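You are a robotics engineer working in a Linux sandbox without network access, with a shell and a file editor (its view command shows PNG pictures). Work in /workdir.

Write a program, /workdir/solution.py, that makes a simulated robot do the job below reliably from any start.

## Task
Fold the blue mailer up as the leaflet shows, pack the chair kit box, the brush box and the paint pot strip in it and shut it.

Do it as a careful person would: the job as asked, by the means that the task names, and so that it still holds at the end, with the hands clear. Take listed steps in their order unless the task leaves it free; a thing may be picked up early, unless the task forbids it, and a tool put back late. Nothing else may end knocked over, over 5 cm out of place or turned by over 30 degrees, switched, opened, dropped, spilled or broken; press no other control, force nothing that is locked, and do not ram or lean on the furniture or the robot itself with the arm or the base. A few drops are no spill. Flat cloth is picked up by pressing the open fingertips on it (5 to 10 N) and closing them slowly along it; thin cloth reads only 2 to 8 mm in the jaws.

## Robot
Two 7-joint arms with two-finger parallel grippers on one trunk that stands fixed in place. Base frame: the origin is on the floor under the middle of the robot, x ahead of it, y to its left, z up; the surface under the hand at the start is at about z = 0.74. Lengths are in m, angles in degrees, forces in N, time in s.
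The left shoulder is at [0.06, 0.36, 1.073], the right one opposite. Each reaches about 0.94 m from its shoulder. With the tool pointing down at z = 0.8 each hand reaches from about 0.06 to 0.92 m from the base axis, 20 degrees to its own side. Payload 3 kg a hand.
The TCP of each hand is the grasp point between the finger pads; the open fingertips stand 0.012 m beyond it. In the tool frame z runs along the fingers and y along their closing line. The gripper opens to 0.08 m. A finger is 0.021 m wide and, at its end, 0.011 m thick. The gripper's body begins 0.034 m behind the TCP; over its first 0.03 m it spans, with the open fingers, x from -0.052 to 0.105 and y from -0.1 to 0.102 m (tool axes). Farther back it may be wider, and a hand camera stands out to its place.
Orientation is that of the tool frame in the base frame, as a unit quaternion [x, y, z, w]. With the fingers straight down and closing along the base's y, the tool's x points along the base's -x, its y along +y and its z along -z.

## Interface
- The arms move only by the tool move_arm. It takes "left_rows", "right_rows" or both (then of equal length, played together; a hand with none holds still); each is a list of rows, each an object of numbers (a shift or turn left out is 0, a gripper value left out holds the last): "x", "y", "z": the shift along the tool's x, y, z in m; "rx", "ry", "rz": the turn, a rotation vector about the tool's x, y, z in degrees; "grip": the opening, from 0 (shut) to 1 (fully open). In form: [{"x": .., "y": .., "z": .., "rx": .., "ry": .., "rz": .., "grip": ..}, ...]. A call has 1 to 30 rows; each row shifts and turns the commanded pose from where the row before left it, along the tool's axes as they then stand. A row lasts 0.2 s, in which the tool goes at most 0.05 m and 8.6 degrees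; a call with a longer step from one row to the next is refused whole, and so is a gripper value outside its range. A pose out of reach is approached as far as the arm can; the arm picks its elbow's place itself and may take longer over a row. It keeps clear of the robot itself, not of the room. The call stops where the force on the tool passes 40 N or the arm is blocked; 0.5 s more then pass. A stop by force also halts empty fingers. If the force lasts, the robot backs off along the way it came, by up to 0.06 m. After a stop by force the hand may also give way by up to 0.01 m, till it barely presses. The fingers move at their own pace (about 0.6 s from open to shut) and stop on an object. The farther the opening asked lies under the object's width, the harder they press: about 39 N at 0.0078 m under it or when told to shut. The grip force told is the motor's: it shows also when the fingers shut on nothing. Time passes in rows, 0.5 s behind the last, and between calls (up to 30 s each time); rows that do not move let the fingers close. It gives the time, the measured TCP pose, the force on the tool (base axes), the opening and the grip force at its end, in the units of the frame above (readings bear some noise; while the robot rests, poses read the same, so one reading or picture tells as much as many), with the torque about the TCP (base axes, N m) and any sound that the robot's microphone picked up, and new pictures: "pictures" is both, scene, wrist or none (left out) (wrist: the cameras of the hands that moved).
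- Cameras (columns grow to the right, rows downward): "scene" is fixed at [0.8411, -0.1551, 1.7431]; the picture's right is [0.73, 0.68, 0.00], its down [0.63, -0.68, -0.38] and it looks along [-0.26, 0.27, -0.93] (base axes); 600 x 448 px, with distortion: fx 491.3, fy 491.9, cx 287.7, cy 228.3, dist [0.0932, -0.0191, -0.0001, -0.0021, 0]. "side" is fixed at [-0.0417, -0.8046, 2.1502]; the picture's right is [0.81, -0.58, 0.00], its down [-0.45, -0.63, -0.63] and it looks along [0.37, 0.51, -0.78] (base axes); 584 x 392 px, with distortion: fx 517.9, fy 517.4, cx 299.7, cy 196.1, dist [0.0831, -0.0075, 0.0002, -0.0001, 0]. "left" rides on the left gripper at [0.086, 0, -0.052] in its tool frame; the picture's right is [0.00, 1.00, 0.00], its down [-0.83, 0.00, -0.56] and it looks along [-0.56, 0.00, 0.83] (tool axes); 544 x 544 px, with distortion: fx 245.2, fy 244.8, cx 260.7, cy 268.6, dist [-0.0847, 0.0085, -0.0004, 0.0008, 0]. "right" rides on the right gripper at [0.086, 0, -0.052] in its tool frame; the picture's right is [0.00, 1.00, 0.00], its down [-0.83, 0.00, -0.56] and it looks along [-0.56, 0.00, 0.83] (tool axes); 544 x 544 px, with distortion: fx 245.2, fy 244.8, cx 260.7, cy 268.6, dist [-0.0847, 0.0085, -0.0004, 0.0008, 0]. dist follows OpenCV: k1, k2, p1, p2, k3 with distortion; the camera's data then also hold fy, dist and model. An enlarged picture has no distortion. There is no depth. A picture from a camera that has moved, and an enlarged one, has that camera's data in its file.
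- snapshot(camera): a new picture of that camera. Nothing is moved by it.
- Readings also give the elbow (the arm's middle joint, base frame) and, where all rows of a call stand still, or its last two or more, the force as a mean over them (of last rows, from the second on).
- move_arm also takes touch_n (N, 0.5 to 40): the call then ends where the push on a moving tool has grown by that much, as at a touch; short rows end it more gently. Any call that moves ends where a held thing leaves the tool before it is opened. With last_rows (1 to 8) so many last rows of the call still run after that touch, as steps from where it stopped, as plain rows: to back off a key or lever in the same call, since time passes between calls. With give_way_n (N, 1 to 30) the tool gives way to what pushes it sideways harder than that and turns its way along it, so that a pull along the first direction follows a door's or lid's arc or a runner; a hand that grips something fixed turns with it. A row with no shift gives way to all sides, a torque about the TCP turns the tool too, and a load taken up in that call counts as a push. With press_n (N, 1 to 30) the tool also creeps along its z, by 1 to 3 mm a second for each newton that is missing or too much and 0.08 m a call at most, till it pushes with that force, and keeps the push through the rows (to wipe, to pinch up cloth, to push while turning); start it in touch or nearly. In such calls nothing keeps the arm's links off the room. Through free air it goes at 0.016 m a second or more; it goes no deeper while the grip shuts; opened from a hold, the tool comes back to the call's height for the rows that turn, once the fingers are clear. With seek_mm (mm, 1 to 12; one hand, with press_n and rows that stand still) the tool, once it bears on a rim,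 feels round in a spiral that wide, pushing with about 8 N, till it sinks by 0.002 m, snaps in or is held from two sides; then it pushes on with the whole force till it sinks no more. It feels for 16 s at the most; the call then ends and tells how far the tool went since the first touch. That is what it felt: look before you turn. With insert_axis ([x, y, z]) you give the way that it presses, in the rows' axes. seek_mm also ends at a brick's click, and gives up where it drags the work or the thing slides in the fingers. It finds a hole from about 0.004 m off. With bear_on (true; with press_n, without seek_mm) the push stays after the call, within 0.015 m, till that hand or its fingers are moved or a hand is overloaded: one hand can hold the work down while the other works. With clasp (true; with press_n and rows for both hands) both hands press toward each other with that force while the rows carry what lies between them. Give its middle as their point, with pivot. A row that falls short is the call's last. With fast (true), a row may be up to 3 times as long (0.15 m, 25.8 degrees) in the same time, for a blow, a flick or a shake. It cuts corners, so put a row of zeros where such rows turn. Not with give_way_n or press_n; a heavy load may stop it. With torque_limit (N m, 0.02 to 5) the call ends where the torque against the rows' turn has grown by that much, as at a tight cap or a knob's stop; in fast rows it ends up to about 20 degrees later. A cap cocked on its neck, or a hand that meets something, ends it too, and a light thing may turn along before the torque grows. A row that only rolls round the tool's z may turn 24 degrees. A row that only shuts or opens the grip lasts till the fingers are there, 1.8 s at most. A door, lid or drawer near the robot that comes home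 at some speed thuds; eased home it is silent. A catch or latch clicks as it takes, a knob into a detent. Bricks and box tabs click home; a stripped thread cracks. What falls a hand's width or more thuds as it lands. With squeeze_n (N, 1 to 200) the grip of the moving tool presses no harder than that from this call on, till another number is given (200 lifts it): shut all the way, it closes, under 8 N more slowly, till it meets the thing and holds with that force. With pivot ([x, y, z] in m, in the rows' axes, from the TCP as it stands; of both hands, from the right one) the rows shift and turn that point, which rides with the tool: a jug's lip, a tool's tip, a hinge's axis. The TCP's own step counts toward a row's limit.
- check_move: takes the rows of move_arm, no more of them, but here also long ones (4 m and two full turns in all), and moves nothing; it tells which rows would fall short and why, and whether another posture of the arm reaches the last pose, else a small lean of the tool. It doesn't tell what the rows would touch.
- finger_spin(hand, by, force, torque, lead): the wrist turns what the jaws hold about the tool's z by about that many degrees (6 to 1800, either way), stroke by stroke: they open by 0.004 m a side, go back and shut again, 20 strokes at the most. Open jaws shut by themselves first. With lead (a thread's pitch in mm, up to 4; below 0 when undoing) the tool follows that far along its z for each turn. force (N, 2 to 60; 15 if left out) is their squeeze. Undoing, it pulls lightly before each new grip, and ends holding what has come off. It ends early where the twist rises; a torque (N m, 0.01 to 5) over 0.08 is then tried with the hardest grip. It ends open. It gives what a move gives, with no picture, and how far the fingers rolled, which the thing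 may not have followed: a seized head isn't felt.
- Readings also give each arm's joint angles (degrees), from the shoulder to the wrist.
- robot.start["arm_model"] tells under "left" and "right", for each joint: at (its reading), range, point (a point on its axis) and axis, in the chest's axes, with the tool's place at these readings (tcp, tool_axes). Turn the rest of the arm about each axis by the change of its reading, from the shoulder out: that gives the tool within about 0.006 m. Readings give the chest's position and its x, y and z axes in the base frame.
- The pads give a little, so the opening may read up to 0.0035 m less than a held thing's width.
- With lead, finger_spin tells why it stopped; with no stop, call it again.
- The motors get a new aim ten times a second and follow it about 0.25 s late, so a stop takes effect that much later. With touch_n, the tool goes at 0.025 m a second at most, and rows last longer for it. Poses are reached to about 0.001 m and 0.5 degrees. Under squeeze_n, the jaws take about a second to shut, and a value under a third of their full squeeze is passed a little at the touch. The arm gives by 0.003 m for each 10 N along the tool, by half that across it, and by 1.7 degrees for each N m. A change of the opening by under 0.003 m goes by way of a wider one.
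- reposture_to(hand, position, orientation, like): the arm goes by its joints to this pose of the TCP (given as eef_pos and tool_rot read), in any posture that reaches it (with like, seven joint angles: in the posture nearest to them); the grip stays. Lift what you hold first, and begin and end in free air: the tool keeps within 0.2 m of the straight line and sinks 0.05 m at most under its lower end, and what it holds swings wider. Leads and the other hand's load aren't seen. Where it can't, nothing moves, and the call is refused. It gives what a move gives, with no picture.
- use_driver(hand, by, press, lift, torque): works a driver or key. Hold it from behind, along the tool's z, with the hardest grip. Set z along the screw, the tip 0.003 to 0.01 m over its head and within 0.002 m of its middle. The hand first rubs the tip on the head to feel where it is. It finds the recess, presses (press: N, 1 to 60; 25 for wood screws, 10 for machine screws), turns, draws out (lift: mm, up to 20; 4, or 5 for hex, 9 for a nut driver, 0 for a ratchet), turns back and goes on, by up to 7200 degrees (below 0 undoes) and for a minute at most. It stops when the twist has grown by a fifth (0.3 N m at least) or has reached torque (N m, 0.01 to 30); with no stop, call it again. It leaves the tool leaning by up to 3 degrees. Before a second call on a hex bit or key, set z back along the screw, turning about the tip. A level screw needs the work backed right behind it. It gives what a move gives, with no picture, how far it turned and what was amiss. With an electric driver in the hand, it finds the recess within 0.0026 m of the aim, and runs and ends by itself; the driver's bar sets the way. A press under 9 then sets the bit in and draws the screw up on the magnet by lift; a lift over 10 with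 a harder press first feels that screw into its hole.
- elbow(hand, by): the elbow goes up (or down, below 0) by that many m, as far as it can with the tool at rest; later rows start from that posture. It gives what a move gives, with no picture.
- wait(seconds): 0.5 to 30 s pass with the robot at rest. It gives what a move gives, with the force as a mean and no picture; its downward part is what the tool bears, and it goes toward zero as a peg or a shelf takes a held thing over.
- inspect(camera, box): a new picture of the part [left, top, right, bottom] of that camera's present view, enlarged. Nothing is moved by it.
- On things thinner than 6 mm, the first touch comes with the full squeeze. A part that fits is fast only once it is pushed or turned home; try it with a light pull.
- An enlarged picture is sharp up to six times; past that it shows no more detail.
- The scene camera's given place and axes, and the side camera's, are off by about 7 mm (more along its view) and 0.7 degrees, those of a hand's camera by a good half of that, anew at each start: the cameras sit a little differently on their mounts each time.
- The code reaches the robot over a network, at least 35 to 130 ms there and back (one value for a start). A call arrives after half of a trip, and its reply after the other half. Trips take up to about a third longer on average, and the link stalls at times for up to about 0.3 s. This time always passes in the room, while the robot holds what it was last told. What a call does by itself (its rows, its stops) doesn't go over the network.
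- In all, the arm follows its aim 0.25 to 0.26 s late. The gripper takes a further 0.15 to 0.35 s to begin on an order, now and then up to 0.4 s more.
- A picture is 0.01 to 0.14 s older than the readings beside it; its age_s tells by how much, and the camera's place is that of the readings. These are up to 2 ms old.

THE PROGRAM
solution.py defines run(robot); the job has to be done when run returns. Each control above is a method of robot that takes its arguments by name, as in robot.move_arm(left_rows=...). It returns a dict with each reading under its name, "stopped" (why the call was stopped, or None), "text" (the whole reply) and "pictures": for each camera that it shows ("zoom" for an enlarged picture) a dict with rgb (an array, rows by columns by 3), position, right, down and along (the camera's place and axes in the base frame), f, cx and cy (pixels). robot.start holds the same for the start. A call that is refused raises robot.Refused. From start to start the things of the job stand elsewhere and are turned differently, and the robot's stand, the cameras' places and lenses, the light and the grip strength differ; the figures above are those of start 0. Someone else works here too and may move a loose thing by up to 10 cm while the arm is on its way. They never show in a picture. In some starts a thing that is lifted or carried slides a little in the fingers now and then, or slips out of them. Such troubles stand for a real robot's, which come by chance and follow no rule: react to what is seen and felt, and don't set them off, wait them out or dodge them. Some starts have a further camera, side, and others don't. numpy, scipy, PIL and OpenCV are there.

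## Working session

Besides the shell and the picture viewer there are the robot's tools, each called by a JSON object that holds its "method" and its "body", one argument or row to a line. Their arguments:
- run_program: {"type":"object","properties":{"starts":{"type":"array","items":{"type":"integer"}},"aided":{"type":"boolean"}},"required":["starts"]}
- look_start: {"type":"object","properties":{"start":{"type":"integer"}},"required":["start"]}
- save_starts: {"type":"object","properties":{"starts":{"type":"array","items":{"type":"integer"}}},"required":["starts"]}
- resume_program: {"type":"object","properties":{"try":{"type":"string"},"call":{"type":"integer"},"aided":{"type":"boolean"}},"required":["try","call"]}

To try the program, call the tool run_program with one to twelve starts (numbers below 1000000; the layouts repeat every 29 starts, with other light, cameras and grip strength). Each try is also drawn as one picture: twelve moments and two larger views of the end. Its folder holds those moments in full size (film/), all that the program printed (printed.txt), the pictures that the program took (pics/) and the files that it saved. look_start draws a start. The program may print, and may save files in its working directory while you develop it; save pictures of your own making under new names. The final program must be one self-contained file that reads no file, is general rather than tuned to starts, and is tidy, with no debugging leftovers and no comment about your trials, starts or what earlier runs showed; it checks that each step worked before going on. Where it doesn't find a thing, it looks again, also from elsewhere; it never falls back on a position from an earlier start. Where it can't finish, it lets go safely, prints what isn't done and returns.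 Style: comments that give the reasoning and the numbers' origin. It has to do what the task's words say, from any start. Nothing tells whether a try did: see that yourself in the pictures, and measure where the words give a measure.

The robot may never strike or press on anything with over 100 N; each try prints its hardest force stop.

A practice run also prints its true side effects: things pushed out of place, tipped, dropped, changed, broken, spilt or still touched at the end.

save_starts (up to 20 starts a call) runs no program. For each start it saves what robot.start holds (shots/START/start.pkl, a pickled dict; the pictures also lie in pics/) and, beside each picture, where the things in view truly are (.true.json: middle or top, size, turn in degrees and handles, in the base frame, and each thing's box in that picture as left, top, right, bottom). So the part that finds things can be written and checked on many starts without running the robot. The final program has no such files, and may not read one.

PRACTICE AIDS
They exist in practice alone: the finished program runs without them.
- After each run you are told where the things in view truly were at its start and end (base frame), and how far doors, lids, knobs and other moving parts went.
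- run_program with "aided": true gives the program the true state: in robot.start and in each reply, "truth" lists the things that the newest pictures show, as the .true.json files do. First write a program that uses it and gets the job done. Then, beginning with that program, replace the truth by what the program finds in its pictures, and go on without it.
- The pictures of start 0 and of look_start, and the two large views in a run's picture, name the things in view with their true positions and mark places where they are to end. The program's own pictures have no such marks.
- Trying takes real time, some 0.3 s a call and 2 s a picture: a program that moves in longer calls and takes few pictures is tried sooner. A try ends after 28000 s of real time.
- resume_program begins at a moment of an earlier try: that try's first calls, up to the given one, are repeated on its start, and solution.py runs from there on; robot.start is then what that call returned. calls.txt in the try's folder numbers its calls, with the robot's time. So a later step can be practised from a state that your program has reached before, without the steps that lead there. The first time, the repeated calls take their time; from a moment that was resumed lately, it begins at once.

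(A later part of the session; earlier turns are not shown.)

```bash
cd /workdir; cat dev/src/a_base.py dev/src/b_card.py
```

```text
"""Fold the blue mailer as its leaflet shows, pack the three things in it and shut it.

The blank is slid to the table's edge, where a finger gets under its front wall.  From then on
one hand holds the box while the other folds.  A crease springs back to about 0.63 of its
deepest fold, so each flap is folded well past its place first.  Before and after each step the
hand cameras fit a jointed model of the card, which gives the box's place and tells whether the
step worked.

Lengths are in mm, angles in degrees, forces in N.  Most poses are written in the box's frame:
origin on the table under the middle of the floor panel, x to the right, y toward the lid.
"""
import itertools

import cv2
import numpy as np
from scipy import ndimage, sparse
from scipy.optimize import least_squares
from scipy.sparse.csgraph import dijkstra
from scipy.spatial.transform import Rotation

X, Y, Z = np.eye(3)
LEFT, RIGHT = -1, 1              # also the sign of x on that side of the box
FRONT, BACK = -1, 1              # the sign of y
NAME = {LEFT: 'left', RIGHT: 'right'}
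TABLE = 740.0                    # height of the table top, from the robot's description
SHOULDER = {LEFT: np.array([60.0, 360.0]), RIGHT: np.array([60.0, -360.0])}
REACH = 790.0                    # from the shoulder, level, with the fingers straight down
WRIST = 207.0                    # from the TCP back to the wrist's axes
FINGER_END = 12.0                # the fingertips stand this far beyond the TCP
FINGER_HALF = 10.5               # half a finger's width
FINGER_THICK = 11.0


class Trouble(Exception):
    """A step did not go as planned."""


# ---------------------------------------------------------------------------------- geometry

def cs(angle):
    return np.cos(np.radians(angle)), np.sin(np.radians(angle))


def unit(v):
    return np.asarray(v, float) / np.linalg.norm(v)


def wrap(angle):
    return (angle + 180) % 360 - 180


def rot(axis, angle):
    return cv2.Rodrigues(unit(axis) * np.radians(angle))[0]


def axes(z, y):
    """Tool axes with the fingers along z and their closing line as near to y as it can be."""
    z = unit(z)
    y = unit(y - z * (y @ z))
    return np.column_stack([np.cross(y, z), y, z])


def leaning(azimuth, lean):
    """Tool axes with the hand's body leaning toward the azimuth, its camera on the upper side."""
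    return rot(Z, azimuth) @ rot(Y, lean) @ axes(-Z, Y)


def outward(side):
    """The azimuth that points away from the box on this side."""
    return 90 - 90 * side


def between(keys, count):
    """Rows of numbers that run through the keys, count to each stretch, the first key left out."""
    keys = np.array(keys, float)
    return [a + (b - a) * k / count for a, b in zip(keys, keys[1:]) for k in range(1, count + 1)]


class Pose:
    """Place and axes of the TCP, with an opening of the jaws if that is to change."""

    def __init__(self, p, R, gap=None):
        self.p, self.R, self.gap = np.array(p, float), R, gap

    def moved(self, x=0.0, y=0.0, z=0.0):
        return Pose(self.p + (x, y, z), self.R)

    def back(self, distance):
        return Pose(self.p - distance * self.R[:, 2], self.R)

    def opened(self, gap):
        return Pose(self.p, self.R, gap)


def tip(point, R, x=0.0, y=0.0, gap=None):
    """The pose that brings the spot (x, y) of the plane of the fingertips' ends to the point."""
    return Pose(np.asarray(point, float) - R @ (x, y, FINGER_END), R, gap)


class Frame:
    """A frame that lies on the table."""

    def __init__(self, x, y, yaw):
        self.x, self.y, self.yaw = x, y, yaw
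        self.origin, self.R = np.array([x, y, TABLE]), rot(Z, yaw)

    def point(self, p):
        return self.origin + np.asarray(p, float) @ self.R.T

    def local(self, p):
        return (np.asarray(p, float) - self.origin) @ self.R

    def pose(self, pose):
        return Pose(self.point(pose.p), self.R @ pose.R, pose.gap)

    def local_pose(self, pose):
        return Pose(self.local(pose.p), self.R.T @ pose.R, pose.gap)


ROOM = Frame(0.0, 0.0, 0.0)      # the base frame, with z counted from the table top


# ------------------------------------------------------------------------------------ motion

class Arms:
    """Moves the hands through poses given in self.frame, or in a frame named in the call."""

    GIVE = np.array([0.15, 0.15, 0.3])       # mm a newton along the tool's axes

    def __init__(self, robot):
        self.robot, self.reading, self.frame = robot, robot.start, ROOM
        self.aim, self.heard = {}, ''
        for side in NAME:
            self.catch_up(side)

    def call(self, control, **arguments):
        try:
            reply = getattr(self.robot, control)(**arguments)
        except self.robot.Refused as refusal:
            raise Trouble(f'{control} was refused: {refusal}')
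        if 'left_eef_pos' in reply:
            self.reading = reply
        self.heard += ''.join(line for line in reply['text'].split('\n') if line.startswith('heard'))
        return reply

    def measured(self, side):
        """The hand's pose in the base frame."""
        name = NAME[side]
        return Pose(1000 * np.array(self.reading[name + '_eef_pos']),
                    Rotation.from_quat(self.reading[name + '_tool_rot']).as_matrix())

    def pose(self, side):
        return self.frame.local_pose(self.measured(side))

    def aimed(self, side):
        return self.frame.local_pose(self.aim[side])

    def force(self, side):
        return np.array(self.reading[NAME[side] + '_contact_force']) @ self.frame.R

    def gap(self, side):
        return 1000 * self.reading[NAME[side] + '_finger_gap']

    def loaded(self, side):
        return np.linalg.norm(self.force(side)) > 2.5        # a free hand reads up to 2 N

    def catch_up(self, side):
        """Rows count from the commanded pose: the measured one plus what the arm gives."""
        pose = self.measured(side)
        if self.loaded(side):
            pose.p -= pose.R @ (self.GIVE * (pose.R.T @ self.frame.R @ self.force(side)))
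        self.aim[side] = pose

    def together(self, paths, step=40.0, turn=7.0, frame=None, **options):
        """Moves the hands in step through their lists of poses; tells why it stopped, if it did."""
        frame = frame or self.frame
        rows, ends, at = {s: [] for s in paths}, {s: [] for s in paths}, dict(self.aim)
        for goals in zip(*paths.values()):
            goals = dict(zip(paths, map(frame.pose, goals)))
            spin = {s: Rotation.from_matrix(at[s].R.T @ g.R).as_rotvec(degrees=True) for s, g in goals.items()}
            count = max(1, *(int(np.ceil(max(np.linalg.norm(g.p - at[s].p) / step, np.linalg.norm(spin[s]) / turn)))
                             for s, g in goals.items()))
            for side, goal in goals.items():
                shift, twist = (goal.p - at[side].p) / count, spin[side] / count
                for k in range(count):
                    row = dict(zip(('x', 'y', 'z', 'rx', 'ry', 'rz'),
                                   map(float, [*(at[side].R.T @ shift / 1000), *twist])))
                    if k == 0 and goal.gap is not None:
                        row['grip'] = float(np.clip(goal.gap / 80, 0, 1))
                    at[side] = Pose(at[side].p + shift, at[side].R @ cv2.Rodrigues(np.radians(twist))[0])
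                    rows[side].append(row)
                    ends[side].append(at[side])
        for first in range(0, len(next(iter(rows.values()))), 30):
            part = slice(first, first + 30)
            reply = self.call('move_arm', **{NAME[s] + '_rows': rows[s][part] for s in paths}, **options)
            stop, short = reply['stopped'], 'out of reach' in reply['text']
            miss = max(np.linalg.norm(self.measured(s).p - ends[s][part][-1].p) for s in paths)
            last = part.stop >= len(next(iter(rows.values())))
            for side in paths:
                self.aim[side] = ends[side][part][-1]
                if stop or short or 'press_n' in options or (last and not self.loaded(side)):
                    self.catch_up(side)
            if stop and 'as much as was asked' not in stop and 'left the tool' not in stop:
                raise Trouble(stop)
            if short and miss > 4 and 'press_n' not in options:
                raise Trouble('a pose was out of reach')
            if stop:
                return stop
        return None

    def go(self, side, *poses, **options):
        return self.together({side: poses}, **options)

    def grip(self, side, gap, **options):
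        self.go(side, self.aimed(side).opened(gap), **options)

    def press(self, side, *forces, way=-Z, rows=5, **options):
        """Pushes with each force in turn.  A first touch above 6 N would overshoot to a force stop."""
        for force in forces:
            here = self.aimed(side)
            self.go(side, *[here] * rows, press_n=force, insert_axis=[float(v) for v in here.R.T @ way], **options)

    def reposture(self, side, pose, joints):
        """Goes to the pose through free air, in the arm's posture nearest to these joint angles."""
        pose = self.frame.pose(pose)
        self.call('reposture_to', hand=NAME[side], position=[float(v) for v in pose.p / 1000],
                  orientation=[float(v) for v in Rotation.from_matrix(pose.R).as_quat()], like=list(joints))
        self.catch_up(side)


# ---------------------------------------------------------------------------------- the card
# The die-cut as measured in enlarged pictures.  The card is 3 thick and creased at mid depth.

HALF_CARD = 1.5
HALF_WIDTH, HALF_DEPTH = 88.2, 51.5          # of the floor panel
FRONT_HEIGHT, BACK_HEIGHT, LID_LENGTH = 65.5, 67.1, 99.5
EAR_CREASE, WING_CREASE = 85.0, 77.2         # their distance from the middle
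MIDDLE = np.array([0.0, 47.0, 0.0])          # about the blank's centre of area
END = {FRONT: 'front', BACK: 'back'}


def part(side, name):
    return f'{NAME[side]} {name}'


def ear(side, end):
    return part(side, END[end] + ' ear')


def rectangle(x0, x1, y0, y1):
    return [(x0, y0), (x1, y0), (x1, y1), (x0, y1)]


def cut_panels():
    """name: (parent, way from the crease to the free edge, the crease's distance that way, outline)."""
    tuck = [(72.5, 218.1), (72.5, 259), (69.6, 270), (61.5, 278), (50.5, 281)]
    flap = [(85, 54.3), (127, 54.3), (132, 59), (132, 101), (107, 114.5), (85, 116)]
    wing = [(77.2, 121.7), (86.7, 122.5), (96.4, 125.8), (105.6, 131.1), (115.8, 140), (125.6, 150.3),
            (135, 163), (135, 191), (77.2, 212.2)]
    panels = {'floor': (None, Y, 0, rectangle(-88.2, 88.2, -51.5, 51.5)),
              'front wall': ('floor', -Y, 51.5, rectangle(-85, 85, -117, -51.5)),
              'back wall': ('floor', Y, 51.5, rectangle(-85, 85, 51.5, 118.6)),
              'lid': ('back wall', Y, 118.6, rectangle(-77.5, 77.5, 118.6, 218.1)),
              'tuck flap': ('lid', Y, 218.1, tuck + [(-x, y) for x, y in tuck[::-1]])}
    for side in NAME:
        for name, parent, crease, outline in (
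                ('front ear', 'front wall', 85, [(x, -y) for x, y in flap]),
                ('back ear', 'back wall', 85, flap),
                ('lid wing', 'lid', 77.2, wing),
                ('outer wall', 'floor', 88.2, rectangle(88.2, 155.3, -52.7, 52.7)),
                ('wall top', part(side, 'outer wall'), 155.3, rectangle(155.3, 162.2, -48.7, 48.7)),
                ('inner wall', part(side, 'wall top'), 162.2,
                 [(162.2, -48.5), (226.5, -45.6), (226.5, 45.6), (162.2, 48.5)])):
            panels[part(side, name)] = (parent, side * X, crease, [(side * x, y) for x, y in outline])
    return panels


PANELS = cut_panels()
FLAT = {name: 0.0 for name in PANELS if name != 'floor'}


def outline_points(spacing):
    """Points along the edges of all panels of the flat blank."""
    points = []
    for _, _, _, outline in PANELS.values():
        for a, b in zip(np.array(outline, float), np.roll(outline, -1, axis=0)):
            points += list(np.linspace(a, b, int(np.linalg.norm(b - a) / spacing) + 1, endpoint=False))
    return np.array(points)


def on_lid(back, lid, along, off=0.0):
    """(y, z) of the point that lies along the lid from its crease and off its inner face."""
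    c, s = cs(back + lid)
    return np.array([HALF_DEPTH + BACK_HEIGHT * cs(back)[0] + along * c - off * s,
                     HALF_CARD + BACK_HEIGHT * cs(back)[1] + along * s + off * c])


# The things to pack, widest first so that they stack: length and width.  All are 16 high.
THINGS = {'chair kit box': (112, 52), 'brush box': (125, 32), 'paint pot strip': (108, 22)}
THING_HEIGHT = 16.0
BOARD_HALF, BOARD_HEIGHT = np.array([75.0, 125.0]), 12.0     # the board that they lie on
```

```bash
cd /workdir; cat dev/src/e_job.py
```

```text
# ------------------------------------------------------------------------- poses at the card

def lookout(side):
    """From here the hand's camera sees the whole box, and the hand is clear of the other one."""
    return camera_pose(np.array([side * 227.0, -66.0, 320.0]), np.array([0.0, 50.0, 115.0]))


def across(side, lean, pitch=0.0):
    """Tool axes with the closing line across a side wall and the body leaning outward."""
    return rot(X, pitch) @ rot(Y, side * lean) @ axes(-Z, -X)


def aside(side):
    """Half way between the lookout and the poses with the camera on top, so the wrist turns the near way."""
    return Pose((side * 240, -20, 230), across(side, 25))


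def resting(point, R, gap=None):
    """The pose in which the lowest corner of the shut fingertips is as high as the point."""
    return tip(np.asarray(point) + Z * (FINGER_HALF * abs(R[2, 0]) + FINGER_THICK * abs(R[2, 1])), R, gap=gap)


class Pinch:
    """A grip on the front wall, near one end of it and leaning outward to make room for the other hand."""

    def __init__(self, side, x=58.0, height=57.0, lean=30.0):
        self.side, self.x, self.height, self.lean = side, x, height, lean

    def pose(self, angle, y=-HALF_DEPTH, z=HALF_CARD):
        """The hand's pose when the wall stands at the angle over its crease at (y, z)."""
        c, s = cs(angle)
        R = rot(X, 90 - angle) @ rot(Y, self.side * self.lean) @ axes(-Z, -self.side * Y)
        return Pose((self.side * self.x, y - self.height * c, z + self.height * s), R)

    def fork(self, angle, slope, depth, below, gap):
        """Open jaws, sloping down toward the wall; the lower pad reaches depth past its edge, below it."""
        (c, s), (C, S) = cs(angle), cs(slope)
        along, off = depth - FINGER_END, gap / 2 - below
        return Pose((self.side * self.x, -HALF_DEPTH - FRONT_HEIGHT * c - HALF_CARD * s + along * C + off * S,
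                     HALF_CARD + FRONT_HEIGHT * s - HALF_CARD * c - along * S + off * C), self.pose(slope).R, gap)


def level_hand(side, slope):
    """Tool axes of a hand that comes level from the side to grip a flap that rises at this slope."""
    return rot(X, slope - 90) @ leaning(outward(side), 90)


def tuck_pose(side, back, lid, tuck, stretch=0.0, x=60.0):
    """A grip on the side of the tuck flap, 48 from its crease, for these angles of the three creases."""
    slope = back + lid + tuck
    return Pose((side * x, *(on_lid(back, lid, LID_LENGTH) + (48 + stretch) * np.array(cs(slope)))),
                level_hand(side, slope))


def tipped(y, z, angle):
    """Where (y, z) goes when the floor panel is tipped up about its back crease."""
    c, s = cs(angle)
    return HALF_DEPTH - (HALF_DEPTH - y) * c + z * s, (HALF_DEPTH - y) * s + z * c


# ----------------------------------------------------------------------------------- the job

class Job:
    OVERHANG = 35.0      # of the front wall past the table's edge: room for a finger under it

    def __init__(self, robot):
        self.arms = Arms(robot)
        self.eyes = Eyes(self.arms)
        self.fold = dict(FLAT)       # the creases' angles as last seen or as expected
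        self.pinch = None            # the grip that holds the box now
        self.edge = self.board = self.front_at_rest = None

    @property
    def box(self):
        return self.arms.frame

    def lid_angles(self):
        return self.fold['back wall'], self.fold['lid'], self.fold['tuck flap']

    def expect(self, angles):
        self.fold.update(angles)

    def park(self, side):
        self.arms.go(side, Pose((470, -side * 430, 300), axes(-Z, Y)), frame=ROOM)

    def look(self, *loose):
        """Measures the box's place and the loose creases with the cameras of the free hands."""
        free = [side for side in NAME if not self.pinch or self.pinch.side != side]
        self.arms.together({side: [lookout(side).opened(80)] for side in free})
        self.arms.frame, self.fold = self.eyes.fit_box(free, self.box, self.fold, loose)

    # ------------------------------------------------------------------- sliding the blank

    def room_from(self, near, far):
        """How far to the left the board reaches between these distances from the robot."""
        corners = self.board.point([(*(BOARD_HALF * k), 0) for k in ((1, 1), (1, -1), (-1, -1), (-1, 1), (1, 1))])
        rim = np.array(between(corners, 20))
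        return rim[(rim[:, 0] > near) & (rim[:, 0] < far), 1].max(initial=-np.inf)

    def clear_of_board(self, x, width, least=130.0):
        """The y for a box at x that leaves width to its right for a side wall, and room for the lid."""
        return max(least, self.room_from(x - 135, x + 75) + width, self.room_from(x, x + 290) + 150)

    def clearance(self, points):
        """Distance to the board, and to the back of the strip of table that the job takes up."""
        local = (points - self.board.origin[:2]) @ self.board.R[:2, :2]
        to_board = np.linalg.norm(np.maximum(abs(local) - BOARD_HALF, 0), axis=-1)
        return np.minimum(to_board, self.edge + 400 - points[..., 0])

    def blank_goal(self):
        x = self.edge - self.OVERHANG + HALF_DEPTH + FRONT_HEIGHT
        return Frame(x, max(self.clear_of_board(x, 248), self.clear_of_board(self.work_distance(), 248)), -90.0)

    def work_distance(self):
        """At 545 both arms reach all round the box without meeting, if the table allows it."""
        return float(np.clip(545, self.edge + 62, self.edge + 165))

    def blank_at_edge(self):
        goal = self.blank_goal()
        return abs(self.box.x - goal.x) < 7 and -8 < self.box.y - goal.y < 30 and abs(wrap(self.box.yaw + 90)) < 4

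    def drag(self, side, start, shift):
        """Draws something flat along with the open fingertips.  It slips, and goes about half as far."""
        arms, R = self.arms, axes(-Z, Y)
        self.park(-side)
        arms.go(side, tip(start + 60 * Z, R, gap=80), tip(start + 15 * Z, R), frame=ROOM)
        arms.go(side, tip(start + 4 * Z, R), step=8, frame=ROOM)
        arms.press(side, 5)
        here = ROOM.local_pose(arms.aim[side])
        arms.go(side, here.moved(*shift), step=8, frame=ROOM, press_n=5)
        arms.go(side, arms.aimed(side).moved(z=20), arms.aimed(side).moved(z=120))

    def carry(self, cage, frames):
        arms, blank = self.arms, self.box
        half_way = frames[len(frames) // 2].yaw
        half_way = blank.yaw + wrap(half_way - blank.yaw)
        # The fingertips stay square to the card; of the four ways, that with most travel in the wrist.
        turns = {side: 90 * round((roll - half_way) / 90) for side, roll in ((LEFT, 30), (RIGHT, 75))}

        def corner(side, out, z, gap=None):
            place, way = cage[side]
            return tip((*(place + out * way), z), rot(Z, turns[side]) @ axes(-Z, Y), gap=gap)

        def both(*spots, **options):
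            arms.together({side: [corner(side, *spot) for spot in spots] for side in NAME}, **options)

        self.turn_wrists({side: blank.pose(corner(side, 12, 130)) for side in NAME})
        both((12, 130, 0), (12, 40))
        if not self.eyes.blank_still_at(blank):
            return both((12, 130))
        both((12, 18))
        both((12, 5), step=8)
        arms.together({side: [arms.aimed(side)] * 4 for side in NAME}, press_n=3)
        if any(arms.pose(side).p[2] - FINGER_END > 2.2 for side in NAME):
            raise Trouble('a finger came down on the card')
        both((12, 4))
        both((12, HALF_CARD), (1, HALF_CARD), step=4)        # a fingertip that grazes the table sticks to it
        for first in range(0, len(frames), 4):       # short calls, so that errors in height do not add up
            stretch = frames[first:first + 4]
            arms.together({side: [ROOM.local_pose(frame.pose(corner(side, 1, HALF_CARD))) for frame in stretch]
                           for side in NAME}, step=9, turn=2.6, frame=ROOM)
            arms.frame = stretch[-1]
        both((6, 2), (10, 25), step=8)
        both((25, 130))

    def turn_wrists(self, goals):
        """Goes to downward poses by way of the wrists' middle, so that neither turns into its stop."""
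        self.arms.together({side: [Pose(ROOM.local((goal.p + self.arms.aim[side].p) / 2), rot(Z, 45) @ axes(-Z, Y)),
                                   ROOM.local_pose(goal)] for side, goal in goals.items()}, frame=ROOM)

    def bring_blank(self):
        """One move of the blank toward the edge, with its front wall toward the robot."""
        goal = self.blank_goal()
        plan = plan_carry(self.box, goal, self.edge, self.clearance)
        if plan:
            self.carry(*plan)
        else:        # no pair of corners is in reach
            middle = ROOM.local(self.box.point(MIDDLE))
            way = goal.point(MIDDLE)[:2] + (30, 0) - middle[:2]
            self.drag(LEFT, middle + (0, 0, 3), way * min(2, 120 / np.linalg.norm(way)))

    def look_at_blank(self):
        self.arms.frame = self.eyes.find_blank(self.box)

    # ---------------------------------------------------------------------- holding the box

    def pin(self, side, x, y, azimuth):
        """Holds the flat card down at (x, y) with the shut fingers, leaning out of the other hand's way."""
        arms, R = self.arms, leaning(azimuth, 32)
        arms.go(side, resting((x, y, 110), R, gap=0), resting((x, y, 25), R))
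        arms.go(side, resting((x, y, 8), R), step=10)
        arms.press(side, 6)
        arms.press(side, 25, bear_on=True)
        for _ in range(2):       # a leaning hand also pushes sideways, by 3.5 N for each mm it is off
            drift = arms.force(side) * (1, 1, 0)
            if np.linalg.norm(drift) > 2:
                arms.go(side, *[arms.aimed(side).moved(*drift / 3.5)] * 3, press_n=25, bear_on=True,
                        insert_axis=[float(v) for v in R.T @ -Z])

    def lift_off(self, side, out=80.0):
        here = self.arms.aimed(side)
        self.arms.go(side, here.moved(z=20), here.moved(x=side * out, z=130), aside(side))

    def check_pinch(self, side, what):
        if not 1.5 < self.arms.gap(side) < 5.5:      # the card reads 2.5 to 3
            raise Trouble(f'the {what} is not in the jaws')

    def bear_down(self):
        self.check_pinch(self.pinch.side, 'front wall')
        self.arms.press(self.pinch.side, 10, bear_on=True)

    def hold(self, side):
        """Has this hand hold the box by its front wall and press it to the table."""
        if self.pinch and self.pinch.side == side:
            return
        if self.pinch:
            self.let_go()
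            self.look()
        arms, pinch = self.arms, Pinch(side)
        pose = pinch.pose(min(self.fold['front wall'] + 2, 88))
        arms.go(side, pose.back(60).moved(z=30).opened(48), pose.back(40))
        arms.go(side, pose, step=20)
        arms.grip(side, 0)
        self.check_pinch(side, 'front wall')
        self.pinch = pinch
        arms.go(side, pinch.pose(90))
        self.bear_down()
        self.expect({'front wall': 90})

    def let_go(self):
        if self.pinch:
            arms, side = self.arms, self.pinch.side
            arms.go(side, self.pinch.pose(max(self.front_at_rest, 64)))
            arms.grip(side, 32)
            arms.go(side, arms.aimed(side).back(70), lookout(side))
            self.pinch = None
            self.expect({'front wall': self.front_at_rest})

    def slide_to(self, x, y, angle=90.0):
        """Slides the held box along the table, and squares it to the table's edge."""
        arms, pinch, goal = self.arms, self.pinch, Frame(x, y, -90.0)
        if np.linalg.norm(goal.origin - self.box.origin) > 8 or abs(wrap(self.box.yaw + 90)) > 3:
            arms.go(pinch.side, pinch.pose(angle, z=2.5))
            arms.frame = goal
            arms.go(pinch.side, pinch.pose(angle, z=2.5), pinch.pose(angle), step=15, turn=3)
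            self.bear_down()

    def take_tuck(self, side):
        arms, (back, lid, tuck) = self.arms, self.lid_angles()
        grip = tuck_pose(side, back, lid, tuck)
        arms.go(side, aside(side), grip.moved(x=side * 110, y=-30, z=50).opened(80), grip.moved(x=side * 60), grip,
                step=30)
        arms.grip(side, 0)
        self.check_pinch(side, 'tuck flap')

    def swing(self, side, *keys, count=8):
        """Leads the held tuck flap through these (back wall, lid, tuck, stretch)."""
        self.arms.go(side, *[tuck_pose(side, *key) for key in between(keys, count)], step=15)

    def drop_tuck(self, side):
        self.arms.grip(side, 64)
        here = self.arms.aimed(side)
        self.arms.go(side, here.back(100), here.back(140).moved(z=80), aside(side))

    # ------------------------------------------------------------------------ front and back

    def raise_walls(self):
        """Forks the front wall up at the table's edge, then turns the floor over onto the pinned lid."""
        arms, pinch = self.arms, Pinch(RIGHT, x=62.0, height=57.5, lean=0.0)
        start, slope, end = self.fold['front wall'], 48.0, 56.0
        arms.go(LEFT, aside(LEFT))
        self.pin(LEFT, -45, 5, 150)
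        fork = pinch.fork(start, slope, 22, 4, 48)
        arms.go(RIGHT, fork.moved(y=-21, z=110).opened(48), fork.moved(y=-21), step=30)
        arms.go(RIGHT, fork, step=8)
        arms.go(RIGHT, *[pinch.fork(*key, 0, 48) for key in between([(start, slope, 22), (end, end, 20)], 11)],
                *[pinch.fork(end, end, 20, 0, gap) for gap in (38, 28, 18, 10, 3)])
        arms.grip(RIGHT, 0)
        self.expect({'front wall': 28})
        self.check_pinch(RIGHT, 'front wall')
        arms.go(LEFT, arms.aimed(LEFT).moved(z=20), arms.aimed(LEFT).moved(z=60))
        self.pin(LEFT, -62, 200, 150)

        def page(angle):     # the floor turned up about its back crease, the hand nearly as it was
            return pinch.pose(end + angle / 21, *tipped(-HALF_DEPTH - 0.5, HALF_CARD, angle))

        # Turned by 128, the back wall stays at about 50 once the floor lies flat again.
        arms.go(RIGHT, *map(page, np.linspace(5, 128, 22)), *map(page, np.linspace(123, 60, 10)))
        self.check_pinch(RIGHT, 'front wall')
        self.lift_off(LEFT)
        box = self.box
        arms.frame = Frame(min(box.x + 25, self.work_distance()), box.y, box.yaw)
        arms.go(RIGHT, pinch.pose(80, z=6), step=8, turn=3)
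        arms.press(RIGHT, 5, rows=10)
        pinch.height = (arms.pose(RIGHT).p[2] - HALF_CARD) / cs(80)[1]      # the wall slips a little in the jaws
        arms.go(RIGHT, pinch.pose(80))
        self.pinch, self.front_at_rest = pinch, 45.0
        self.expect({'front wall': 80, 'back wall': 51})
        self.bear_down()
        self.slide_to(self.work_distance(), box.y, 80)

    def crease_lid(self):
        """With the tuck flap for a handle, folds the back wall far in, the lid back and the tuck in.

        The lid then hangs back, out of the hands' way, and its weight no longer opens the back wall.
        """
        self.hold(RIGHT)
        self.take_tuck(LEFT)
< truncated lines 310-343 >
... to 171; it springs back to about 85."""
        wall = self.fold[END[end] + ' wall']
        yields = wall < 75       # a back wall that no side holds yet gives way to the push
        walls, lowest = ((wall, wall - 16), 28) if yields else ((wall + 2, wall), 38)
        R, gap = across(side, 20, 10 if end == BACK and not yields else 0), 44

        def finger(x, y, z):
            return tip((side * x, end * y, z), R, y=side * (gap + FINGER_THICK) / 2)

        def on_ear(angle):       # 33 from the ear's crease and 28 up the wall
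            (c, s), (C, S) = cs(angle), cs(np.interp(angle, (90, 171), walls))
            up, inward = np.interp(angle, (50, 95), (57, 28)), 33 * s - HALF_CARD * c
            normal = unit((s, c * S))
            off = normal * (abs(normal) @ (FINGER_THICK / 2, FINGER_HALF))
            # An ear that leans over the finger bears on it with its top edge, and would wedge under
            # the flare of the shank; so until the ear is upright the fingertip keeps near that edge.
            z = HALF_CARD + np.interp(angle, (70, 100), (57 - 16 / S, 28)) * S + inward * C
            return finger(EAR_CREASE + 33 * c + HALF_CARD * s + off[0], HALF_DEPTH + up * C - inward * S + off[1],
                          max(lowest, z))

        arms, y = self.arms, HALF_DEPTH + 64 * cs(walls[0])[0] + 26
        arms.go(side, finger(165, y, 130).opened(gap), finger(165, y, lowest + 4))
        arms.go(side, finger(120, y, lowest + 4), on_ear(0), step=12)
        arms.go(side, *map(on_ear, np.linspace(10, 171, 17)), *map(on_ear, np.arange(156, 60, -15)),
                on_ear(66).moved(z=55), step=25)
        self.expect({ear(side, end): 85})

    def fold_ears(self, side):
        self.hold(-side)
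        for end in (BACK, FRONT):
            if self.fold[ear(side, end)] < 72:
                self.fold_ear(side, end)
        self.arms.go(side, self.arms.aimed(side).moved(x=side * 40, z=80))

    def raise_side(self, side):
        """Tips the box up so that a finger gets under the side wall, and creases the wall upright."""
        self.hold(-side)
        arms, pinch, R, home = self.arms, self.pinch, leaning(outward(side), 50), self.box
        rigid = self.fold[part(-side, 'inner wall')] > 60        # the front wall is locked to the floor
        tilt = 26.0 if rigid else 30.0
        if side == RIGHT:        # the hand lies low out to 320 from the box's middle
            self.slide_to(home.x, max(home.y, self.clear_of_board(home.x, 325)))

        def finger(x, y, z):
            return tip((side * x, y, z), R, x=FINGER_HALF)

        def under(angle, tilt, radius=108.0):
            c, s = cs(angle)
            y, z = tipped(np.interp(angle, (30, 70), (-27, -1)), radius * s, tilt)
            return finger(HALF_WIDTH + radius * c, y - 11, z)

        def holder(tilt):
            return pinch.pose(90 + rigid * tilt, *tipped(-HALF_DEPTH, 1.0, tilt))

        entry = finger(202, tipped(-27, 0, tilt)[0] - 11, 19)
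        arms.go(side, aside(side), entry.back(100).moved(z=30).opened(0), entry.back(60))
        arms.go(-side, *map(holder, np.linspace(0, tilt, 8)))
        arms.go(side, entry, under(0, tilt, 112), *[under(a, tilt) for a in np.linspace(5, 30, 6)], step=12)
        keys = between([(30, tilt), (55, 0)], 8)
        arms.together({side: [under(*key) for key in keys], -side: [holder(t) for _, t in keys]})
        self.bear_down()
        arms.go(side, *[under(a, 0, 104) for a in np.linspace(61, 97, 7)])
        arms.go(side, finger(60, -12, 94), finger(50, -12, 80), step=8)      # on over the top, creasing that too
        arms.go(side, finger(70, -12, 105), finger(130, -12, 112), finger(190, -12, 110), finger(210, -12, 150), step=20)
        arms.go(side, aside(side))
        self.expect({part(side, 'outer wall'): 45, part(side, 'wall top'): 38, part(side, 'inner wall'): 10})
        self.slide_to(home.x, self.clear_of_board(home.x, 135))

    def roll_side(self, side):
        """Straddles the raised wall with the open jaws, so that the palm rolls its upper half down inside."""
        arms = self.arms

        def straddle(x, z, lean, gap):       # (x, z) is the end of the outer pad
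            return tip((side * x, -4, z), across(side, lean), y=-side * gap / 2, gap=gap)

        keys = [(200, 85, 40, 56), (165, 55, 42, 56), (135, 32, 45, 56), (113, 44, 45, 54), (100, 50, 45, 54),
                (90, 52, 45, 54), (90, 52, 35, 50), (90, 50, 25, 44), (90, 45, 15, 38), (90.5, 36, 4, 36), (91, 29, 0, 33)]
        arms.go(side, straddle(200, 140, 40, 56), straddle(*keys[0]), *[straddle(*key) for key in between(keys, 4)])
        arms.press(side, 6, 15)
        # Eased off by 4, the jaws bring the tab over its slot; loosely shut, they let the palm push it home.
        z = arms.pose(side).p[2] - FINGER_END + 4
        shut = straddle(90.2, z, 0, 9.6).opened(0)
        arms.heard = ''
        for pose, options in [(straddle(90.2, z, 0, gap), {}) for gap in (27, 21, 15, 10)] + [(shut, {}), (shut, {'squeeze_n': 5})]:
            for _ in range(3):       # the wall springing in the jaws can pass for a lost load, and end the call
                if not arms.go(side, pose, pose, pose, **options):
                    break
        arms.press(side, 6, 15, 28)
        arms.grip(side, 28, squeeze_n=200)
        arms.go(side, straddle(99, 110, 0, 28), straddle(130, 170, 0, 28))
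        self.expect({part(side, name): 90 for name in ('outer wall', 'wall top', 'inner wall', 'front ear', 'back ear')})
        self.expect({'back wall': max(self.fold['back wall'], 84)})

    def lock_first_side(self, side):
        """The wall top only comes down over upright ears, so the other hand holds the back wall up."""
        self.let_go()
        self.look('back wall', 'lid', 'tuck flap')
        self.take_tuck(-side)
        back, lid, tuck = self.lid_angles()
        # Folded to 80, the tuck's spring keeps the free floor panel down on the table.
        self.swing(-side, (back, lid, tuck, 0), (back + 4, lid, 80, 0), (97, -35, 80, 0))
        self.expect({'back wall': 90, 'lid': -30, 'tuck flap': 82})
        self.arms.go(side, lookout(side))
        self.arms.frame, self.fold = self.eyes.fit_box([side], self.box, self.fold, ())
        self.roll_side(side)
        self.swing(-side, (97, -35, 80, 0), (86, -42, 45, 0))
        self.drop_tuck(-side)
        self.expect({'back wall': 88, 'lid': -49, 'tuck flap': 46})

    def lock_second_side(self, side):
        self.hold(-side)
        self.roll_side(side)

    # --------------------------------------------------------------------------------- the lid

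    def fold_wing(self, side):
        """Pinches the wing round to 66, then pushes it flat on the lid; it springs back to about 94."""
        self.hold(-side)
        arms, (back, lid, _) = self.arms, self.lid_angles()
        slope = max(back + lid + 8, 30)

        def at(slope, out, off, turn, gap, finger=False):
            normal = np.cross(X, (0, *cs(slope)))
            c, s = cs(turn)
            closing = side * normal * c - X * s
            R = axes(np.cross(-Y, closing), closing)
            p = (side * (WING_CREASE + out), *on_lid(back + 3, slope - back - 3, 57, off))
            return tip(p, R, y=-side * gap / 2, gap=gap) if finger else Pose(p, R, gap)

        def pinching(angle, turn, gap):
            return at(slope, *(50 * np.array(cs(angle))), turn, gap)

        def pushing(slope, out, off, share):     # the lid gives way under the push, to 22 below level
            return at(slope - (slope + 22) * share, out, off, 66, 24, finger=True)

        push = [(19, 41, 0), (4, 44, 0), (-10, 43, 0.05), (-23, 39, 0.18), (-35, 33, 0.36), (-46, 25, 0.55),
                (-54, 16, 0.75), (-57, 6, 1)]
        arms.go(side, at(slope, 110, 70, 60, 70), at(slope, 85, 25, 38, 70), pinching(0, 38, 70), step=30)
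        arms.go(side, *[pinching(*key) for key in between([(0, 38, 70), (38, 38, 8)], 10)],
                *[pinching(a, a, 8) for a in np.linspace(44, 66, 5)])
        arms.go(side, *[pushing(slope, *key) for key in push[:3]], step=5)
        arms.go(side, *[pushing(slope, *key) for key in push[3:]], step=8, turn=4)
        arms.go(side, *[pushing(slope - 8, *key) for key in push[-2:0:-1]], step=12)
        arms.go(side, *[pushing(slope, *key, 0) for key in ((10, 50), (20, 85), (90, 110))], step=20)
        self.expect({part(side, 'lid wing'): 94, 'lid': -63})

    def pin_side(self, side):
        """Lays a nearly level hand on a side wall's top, where the lid passes it."""
        arms, R = self.arms, leaning(outward(side), 82)

        def at(x, z):
            return tip((side * x, -22, z), R, x=-FINGER_HALF)

        arms.go(side, aside(side), at(155, 120).opened(0), at(85.5, 95))
        arms.go(side, at(85.5, 74), step=10)
        arms.press(side, 6)
        arms.press(side, 18, bear_on=True)

    def shut(self):
        """Lifts the lid from behind, then lowers it with the open jaws astride the tuck's crease.

        One finger bears on the lid and the other bends the tuck in, so its edge passes the front wall.
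        """
        arms, side, gap = self.arms, LEFT, 62.0
        back, lid, _ = self.lid_angles()
        slope = back + lid + 11
        self.pin_side(-side)

        def hand(yz, roll, gap, x=50.0):
            return tip((side * x, *yz), level_hand(side, roll - 90), gap=gap)

        def behind(slope, roll, off=-15.0, x=50.0):
            return hand(on_lid(86, slope - 86, 76, off), roll, 0, x)

        def astride(opening, from_crease, roll, gap=gap):    # placed by where the back finger meets the lid
            c, s = cs(roll)
            spot = on_lid(89, 91 - opening, LID_LENGTH - from_crease, -HALF_CARD)
            return hand(spot + (gap / 2 * c + FINGER_HALF * s, gap / 2 * s - FINGER_HALF * c), roll, gap)

        def bending(opening, tuck, down_tuck):       # the front finger meets the tuck that far from its crease
            corner = HALF_CARD * np.tan(np.radians(tuck / 2))
            c, s = cs(tuck)
            skew = np.degrees(np.arcsin((down_tuck + corner) * s / gap))
            return astride(opening, gap * cs(skew)[0] - (down_tuck + corner) * c - corner, 180 - opening + skew)

        arms.go(side, aside(side), behind(slope + 40, 180, x=190), behind(slope, 180, -36, x=130),
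                behind(slope, 180, -36), step=30)
        arms.go(side, *[behind(*key) for key in [(slope, 175)] + between([(slope, 175), (105, 120)], 7)], step=12)
        arms.go(side, *[astride(75, 20, 122, g) for g in np.linspace(0, gap, 6)])
        # The tuck is bent no further than its way in needs: its spring against the wall keeps the lid shut.
        keys = [(72, 40, 50), (62, 62, 50), (54, 82, 49), (46, 98, 47), (38, 107, 45), (32, 107, 42), (26, 105, 33),
                (21, 103, 24)]
        arms.go(side, *[bending(*key) for key in between(keys, 5)])
        arms.go(side, astride(21, 40, 182), step=5)
        arms.go(side, *[astride(*key, 182) for key in between([(21, 40), (1, 30)], 10)])
        arms.press(side, 6)
        here = arms.aimed(side)
        arms.go(side, here.moved(z=50), here.back(100).moved(z=100), aside(side))
        self.lift_off(-side, 100)
        self.expect({'back wall': 88, 'lid': 88, 'tuck flap': 90, 'front wall': 85})

    def press_lid(self):
        arms, R = self.arms, across(LEFT, 10)
        arms.go(LEFT, resting((0, -32, 150), R, gap=0), resting((0, -32, 95), R))
        arms.go(LEFT, resting((0, -32, 80), R), step=8)
        arms.press(LEFT, 5, 12)
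        arms.go(LEFT, resting((0, -32, 150), R))

    # --------------------------------------------------------------------------------- packing

    def pack(self, name):
        arms, width = self.arms, THINGS[name][1]
        level = list(THINGS).index(name)
        self.park(LEFT)
        things = self.eyes.find_things(self.board)
        for hover in (90, 45):
            thing, top = things[name]
            R = rot(Z, (thing.yaw + 45) % 180 - 45) @ axes(-Z, Y)
            arms.go(RIGHT, Pose((thing.x, thing.y, top + hover + 60), R, 80), Pose((thing.x, thing.y, top + hover), R), frame=ROOM)
            things = self.eyes.refit_things(things)
        thing, top = things[name]
        room = {-1: 9.0, 1: 9.0}
        for other, (frame, _) in things.items():
            x, y, _ = thing.local(frame.origin)
            if other != name and abs(x) < 70:
                way = int(np.sign(y))
                room[way] = min(room[way], (abs(y) - (width + THINGS[other][1]) / 2 - FINGER_THICK) / 2)
        R = rot(Z, (thing.yaw + 45) % 180 - 45) @ axes(-Z, Y)
        grasp = Pose(ROOM.local(thing.point((0, (room[1] - room[-1]) / 2, top + 4))), R)
        arms.go(RIGHT, grasp.moved(z=20).opened(width + room[1] + room[-1]), grasp.moved(z=20), frame=ROOM)
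        if arms.go(RIGHT, grasp, step=10, touch_n=8, frame=ROOM):
            raise Trouble('a finger came down on something')
        arms.grip(RIGHT, 0)
        arms.go(RIGHT, grasp.moved(z=30), step=10, frame=ROOM)
        if abs(arms.gap(RIGHT) - width + 2) > 4:
            raise Trouble(f'the {name} is not in the jaws')
        R = axes(-Z, -Y)
        arms.go(RIGHT, grasp.moved(z=150), frame=ROOM)
        arms.go(RIGHT, Pose((0, -10, 190), R), Pose((0, 2, 110), R), step=30)
        arms.go(RIGHT, Pose((0, 2, max(46, 3 + THING_HEIGHT * (level + 1) + 5)), R), step=10, touch_n=8)
        arms.grip(RIGHT, width + 10)
        arms.go(RIGHT, Pose((0, 2, 110), R), Pose((0, -10, 190), R), step=25)

    # ------------------------------------------------------------------------------ the whole

    def work(self):
        self.edge, self.board, self.arms.frame = self.eyes.survey()
        for _ in range(8):
            if self.blank_at_edge():
                break
            self.bring_blank()
            self.look_at_blank()
        self.raise_walls()
        self.look('back wall')
        self.crease_lid()
        self.look('back wall', 'lid', 'tuck flap')
        self.overfold_front()
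        self.look('front wall', 'back wall')
        self.fold_ears(RIGHT)
        self.look('back wall', ear(RIGHT, BACK), ear(RIGHT, FRONT))
        self.raise_side(RIGHT)
        self.lock_first_side(RIGHT)
        self.look('back wall', 'lid')
        self.hold(RIGHT)
        self.slide_to(self.work_distance(), self.clear_of_board(self.work_distance(), 115, 100 if self.work_distance() < 555 else 60))
        self.look()
        self.fold_ears(LEFT)
        self.look(ear(LEFT, BACK), ear(LEFT, FRONT))
        self.raise_side(LEFT)
        self.look()
        self.lock_second_side(LEFT)
        self.look()
        for side in (LEFT, RIGHT):
            self.fold_wing(side)
            self.look(part(side, 'lid wing'))
        self.let_go()
        self.look()
        for name in THINGS:
            self.pack(name)
        self.look()
        self.shut()
        self.look()
        self.press_lid()
        self.look()


def run(robot):
    Job(robot).work()
```

```bash
cd /workdir; sed -n 305,346p dev/src/e_job.py; cat dev/src/d_plan.py
```

```text
        The lid then hangs back, out of the hands' way, and its weight no longer opens the back wall.
        """
        self.hold(RIGHT)
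        self.take_tuck(LEFT)
        back, lid, tuck = self.lid_angles()
        # Wall and lid are one straight strut.  Bending the tuck backward first makes it kink the right way.
        kink = [(back + 4, 0, -10, 4), (72, 0, -32, 4), (84, -20, -24, 0)] if lid > -20 else []
        self.swing(LEFT, (back, lid, tuck, 0), *kink, (99, -45, -14, 0), count=5)
        self.swing(LEFT, (99, -45, -14, 0), (138, -100, 40, 0), count=14)
        self.swing(LEFT, (138, -100, 40, 0), (112, -95, 88, 0), (70, -45, 48, 0))
        self.check_pinch(LEFT, 'tuck flap')
        self.drop_tuck(LEFT)
        self.expect({'back wall': 62, 'lid': -47, 'tuck flap': 42})

    def overfold_front(self):
        """Presses the front wall down to about 148, from where it springs back to nearly upright."""
        arms, R = self.arms, across(RIGHT, 12)
        arms.go(LEFT, aside(LEFT))
        self.pin(LEFT, -140, -10, 180)
        self.let_go()

        def on_wall(angle):
            c, s = cs(angle)
            return tip((42, -HALF_DEPTH - 54 * c - HALF_CARD * s, HALF_CARD + 54 * s - HALF_CARD * c), R, x=-FINGER_HALF)

        arms.go(RIGHT, tip((42, -125, 110), R, gap=0), tip((42, -125, 35), R))
        arms.go(RIGHT, on_wall(90), *map(on_wall, np.linspace(97, 138, 7)), step=10)
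        arms.press(RIGHT, 8, 16, 24, way=unit((0, 0.3, -0.95)))
        arms.go(RIGHT, *map(on_wall, np.linspace(135, 90, 7)), tip((42, -85, 50), R), tip((42, -85, 110), R), step=15)
        arms.go(RIGHT, lookout(RIGHT))
        self.lift_off(LEFT)
        self.front_at_rest = 83.0
        self.expect({'front wall': 83})

    # ---------------------------------------------------------------------------- side walls

    def fold_ear(self, side, end):
        """One finger of the open jaws sweeps the ear round to 171; it springs back to about 85."""
        wall = self.fold[END[end] + ' wall']
        yields = wall < 75       # a back wall that no side holds yet gives way to the push
        walls, lowest = ((wall, wall - 16), 28) if yields else ((wall + 2, wall), 38)

# ------------------------------------------------------------- planning the slide of the blank
# Flat card gives nothing to grip, and a finger on top drags it only about half as far as it
# goes.  But two shut grippers in opposite inner corners of the outline cage it, and it follows
# them exactly.  A corner is given by the middle of the fingertips that sit in it (11 from both
# edges) and by the way out of it.

def cages():
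    """Each pair of corners that faces one another, as {hand: (place, way out)}, for both hands."""
    pairs = []
    for side in NAME:
        front_ear = (np.array([side * 143.0, -63.7]), np.array([side, -1.0]))
        back_ear = (np.array([-side * 143.0, 63.7]), np.array([-side, 1.0]))
        tuck = (np.array([-side * 83.5, 229.1]), np.array([-side, 1.0]))
        for a, b in ((front_ear, back_ear), (front_ear, tuck)):
            pairs += [{LEFT: a, RIGHT: b}, {LEFT: b, RIGHT: a}]
    return pairs


CAGES = cages()


def about_middle(x, y, yaw):
    """The frame of a blank whose centre of area lies at (x, y)."""
    return Frame(*((x, y) - (rot(Z, yaw) @ MIDDLE)[:2]), yaw)


def plan_carry(blank, goal, edge, clearance):
    """The first carry on the cheapest way to the goal, as (cage, frames); None if none can start.

    The search runs on a lattice of places, turns and cages.  clearance(points) tells how far
    points on the table are from anything that must not be touched.
    """
    cell, turn, regrip = 12.0, 5.0, 60.0     # a change of cage costs as much as 60 cells
    start, end = blank.point(MIDDLE)[:2], goal.point(MIDDLE)[:2]
    lines = [np.arange(np.floor((min(a, b) - e) / cell) - 8, np.ceil((max(a, b) - e) / cell) + 9) * cell + e
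             for a, b, e in zip(start, end, end)]
    yaws = goal.yaw + np.arange(0, 360, turn)
    middle = np.stack(np.meshgrid(*lines, indexing='ij'), -1)[:, :, None]
    spins = np.array([rot(Z, yaw)[:2, :2] for yaw in yaws])

    def placed(point):
        return middle + spins @ (point - MIDDLE[:2])

    room = np.min([clearance(placed(point)) for point in outline_points(35)], axis=0)
    first = (*(np.argmin(abs(line - a)) for line, a in zip(lines, start)),
             int(round((blank.yaw - goal.yaw) / turn)) % len(yaws))
    last = (*(np.argmin(abs(line - a)) for line, a in zip(lines, end)), 0)
    # The blank may start nearer to something than is liked, and its weight stays on the table.
    free = (room >= min(12.0, room[first], room[last])) & (middle[..., 0] > min(edge + 100, start[0] - cell))
    usable = []
    for cage in CAGES:
        tips = {side: placed(place + 7 * way) for side, (place, way) in cage.items()}
        across = tips[LEFT] - tips[RIGHT]
        # With the hands' line more than 55 degrees off the shoulders' the arms would meet.
        ok = free & (abs(np.arctan2(across[..., 0], across[..., 1])) < np.radians(55))
        for side, p in tips.items():
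            ok &= (np.linalg.norm(p - SHOULDER[side], axis=-1) < REACH) & (p[..., 0] > edge) & (clearance(p) > 24)
        usable.append(ok)
    usable = np.array(usable)
    number = np.cumsum(usable).reshape(usable.shape) - 1
    links = []
    for shift in itertools.product((-1, 0, 1), repeat=3):
        both = usable & np.roll(usable, shift, (1, 2, 3))
        both[:, [0, -1]] = both[:, :, [0, -1]] = False       # only the turn wraps round
        if any(shift):
            links.append((both, np.roll(number, shift, (1, 2, 3)), np.linalg.norm(shift)))
    for shift in range(1, len(CAGES)):
        links.append((usable & np.roll(usable, shift, 0), np.roll(number, shift, 0), regrip))
    nodes = np.argwhere(usable)
    off = abs(nodes[:, 1:] - first)
    off[:, 2] = np.minimum(off[:, 2], len(yaws) - off[:, 2])
    in_reach = np.array([all(np.linalg.norm(blank.point((*(place + 7 * way), 0))[:2] - SHOULDER[side]) < REACH
                             for side, (place, way) in cage.items()) for cage in CAGES])
    sources = np.flatnonzero((off.max(1) <= 1) & in_reach[nodes[:, 0]])
    targets = np.flatnonzero((nodes[:, 1:] == last).all(1))
    if not len(sources) or not len(targets):
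        return None
    graph = sparse.coo_matrix((np.concatenate([np.full(both.sum(), cost) for both, _, cost in links]),
                               (np.concatenate([number[both] for both, _, _ in links]),
                                np.concatenate([other[both] for both, other, _ in links]))), (len(nodes),) * 2)
    cost, onward, _ = dijkstra(graph, directed=False, indices=targets, min_only=True, return_predecessors=True)
    node = min(sources, key=lambda n: cost[n])
    if not np.isfinite(cost[node]):
        return None
    cage, frames = nodes[node][0], []
    while node >= 0 and nodes[node][0] == cage:
        _, i, j, k = nodes[node]
        frames.append(about_middle(lines[0][i], lines[1][j], yaws[k]))
        node = onward[node]
    return CAGES[cage], frames
```

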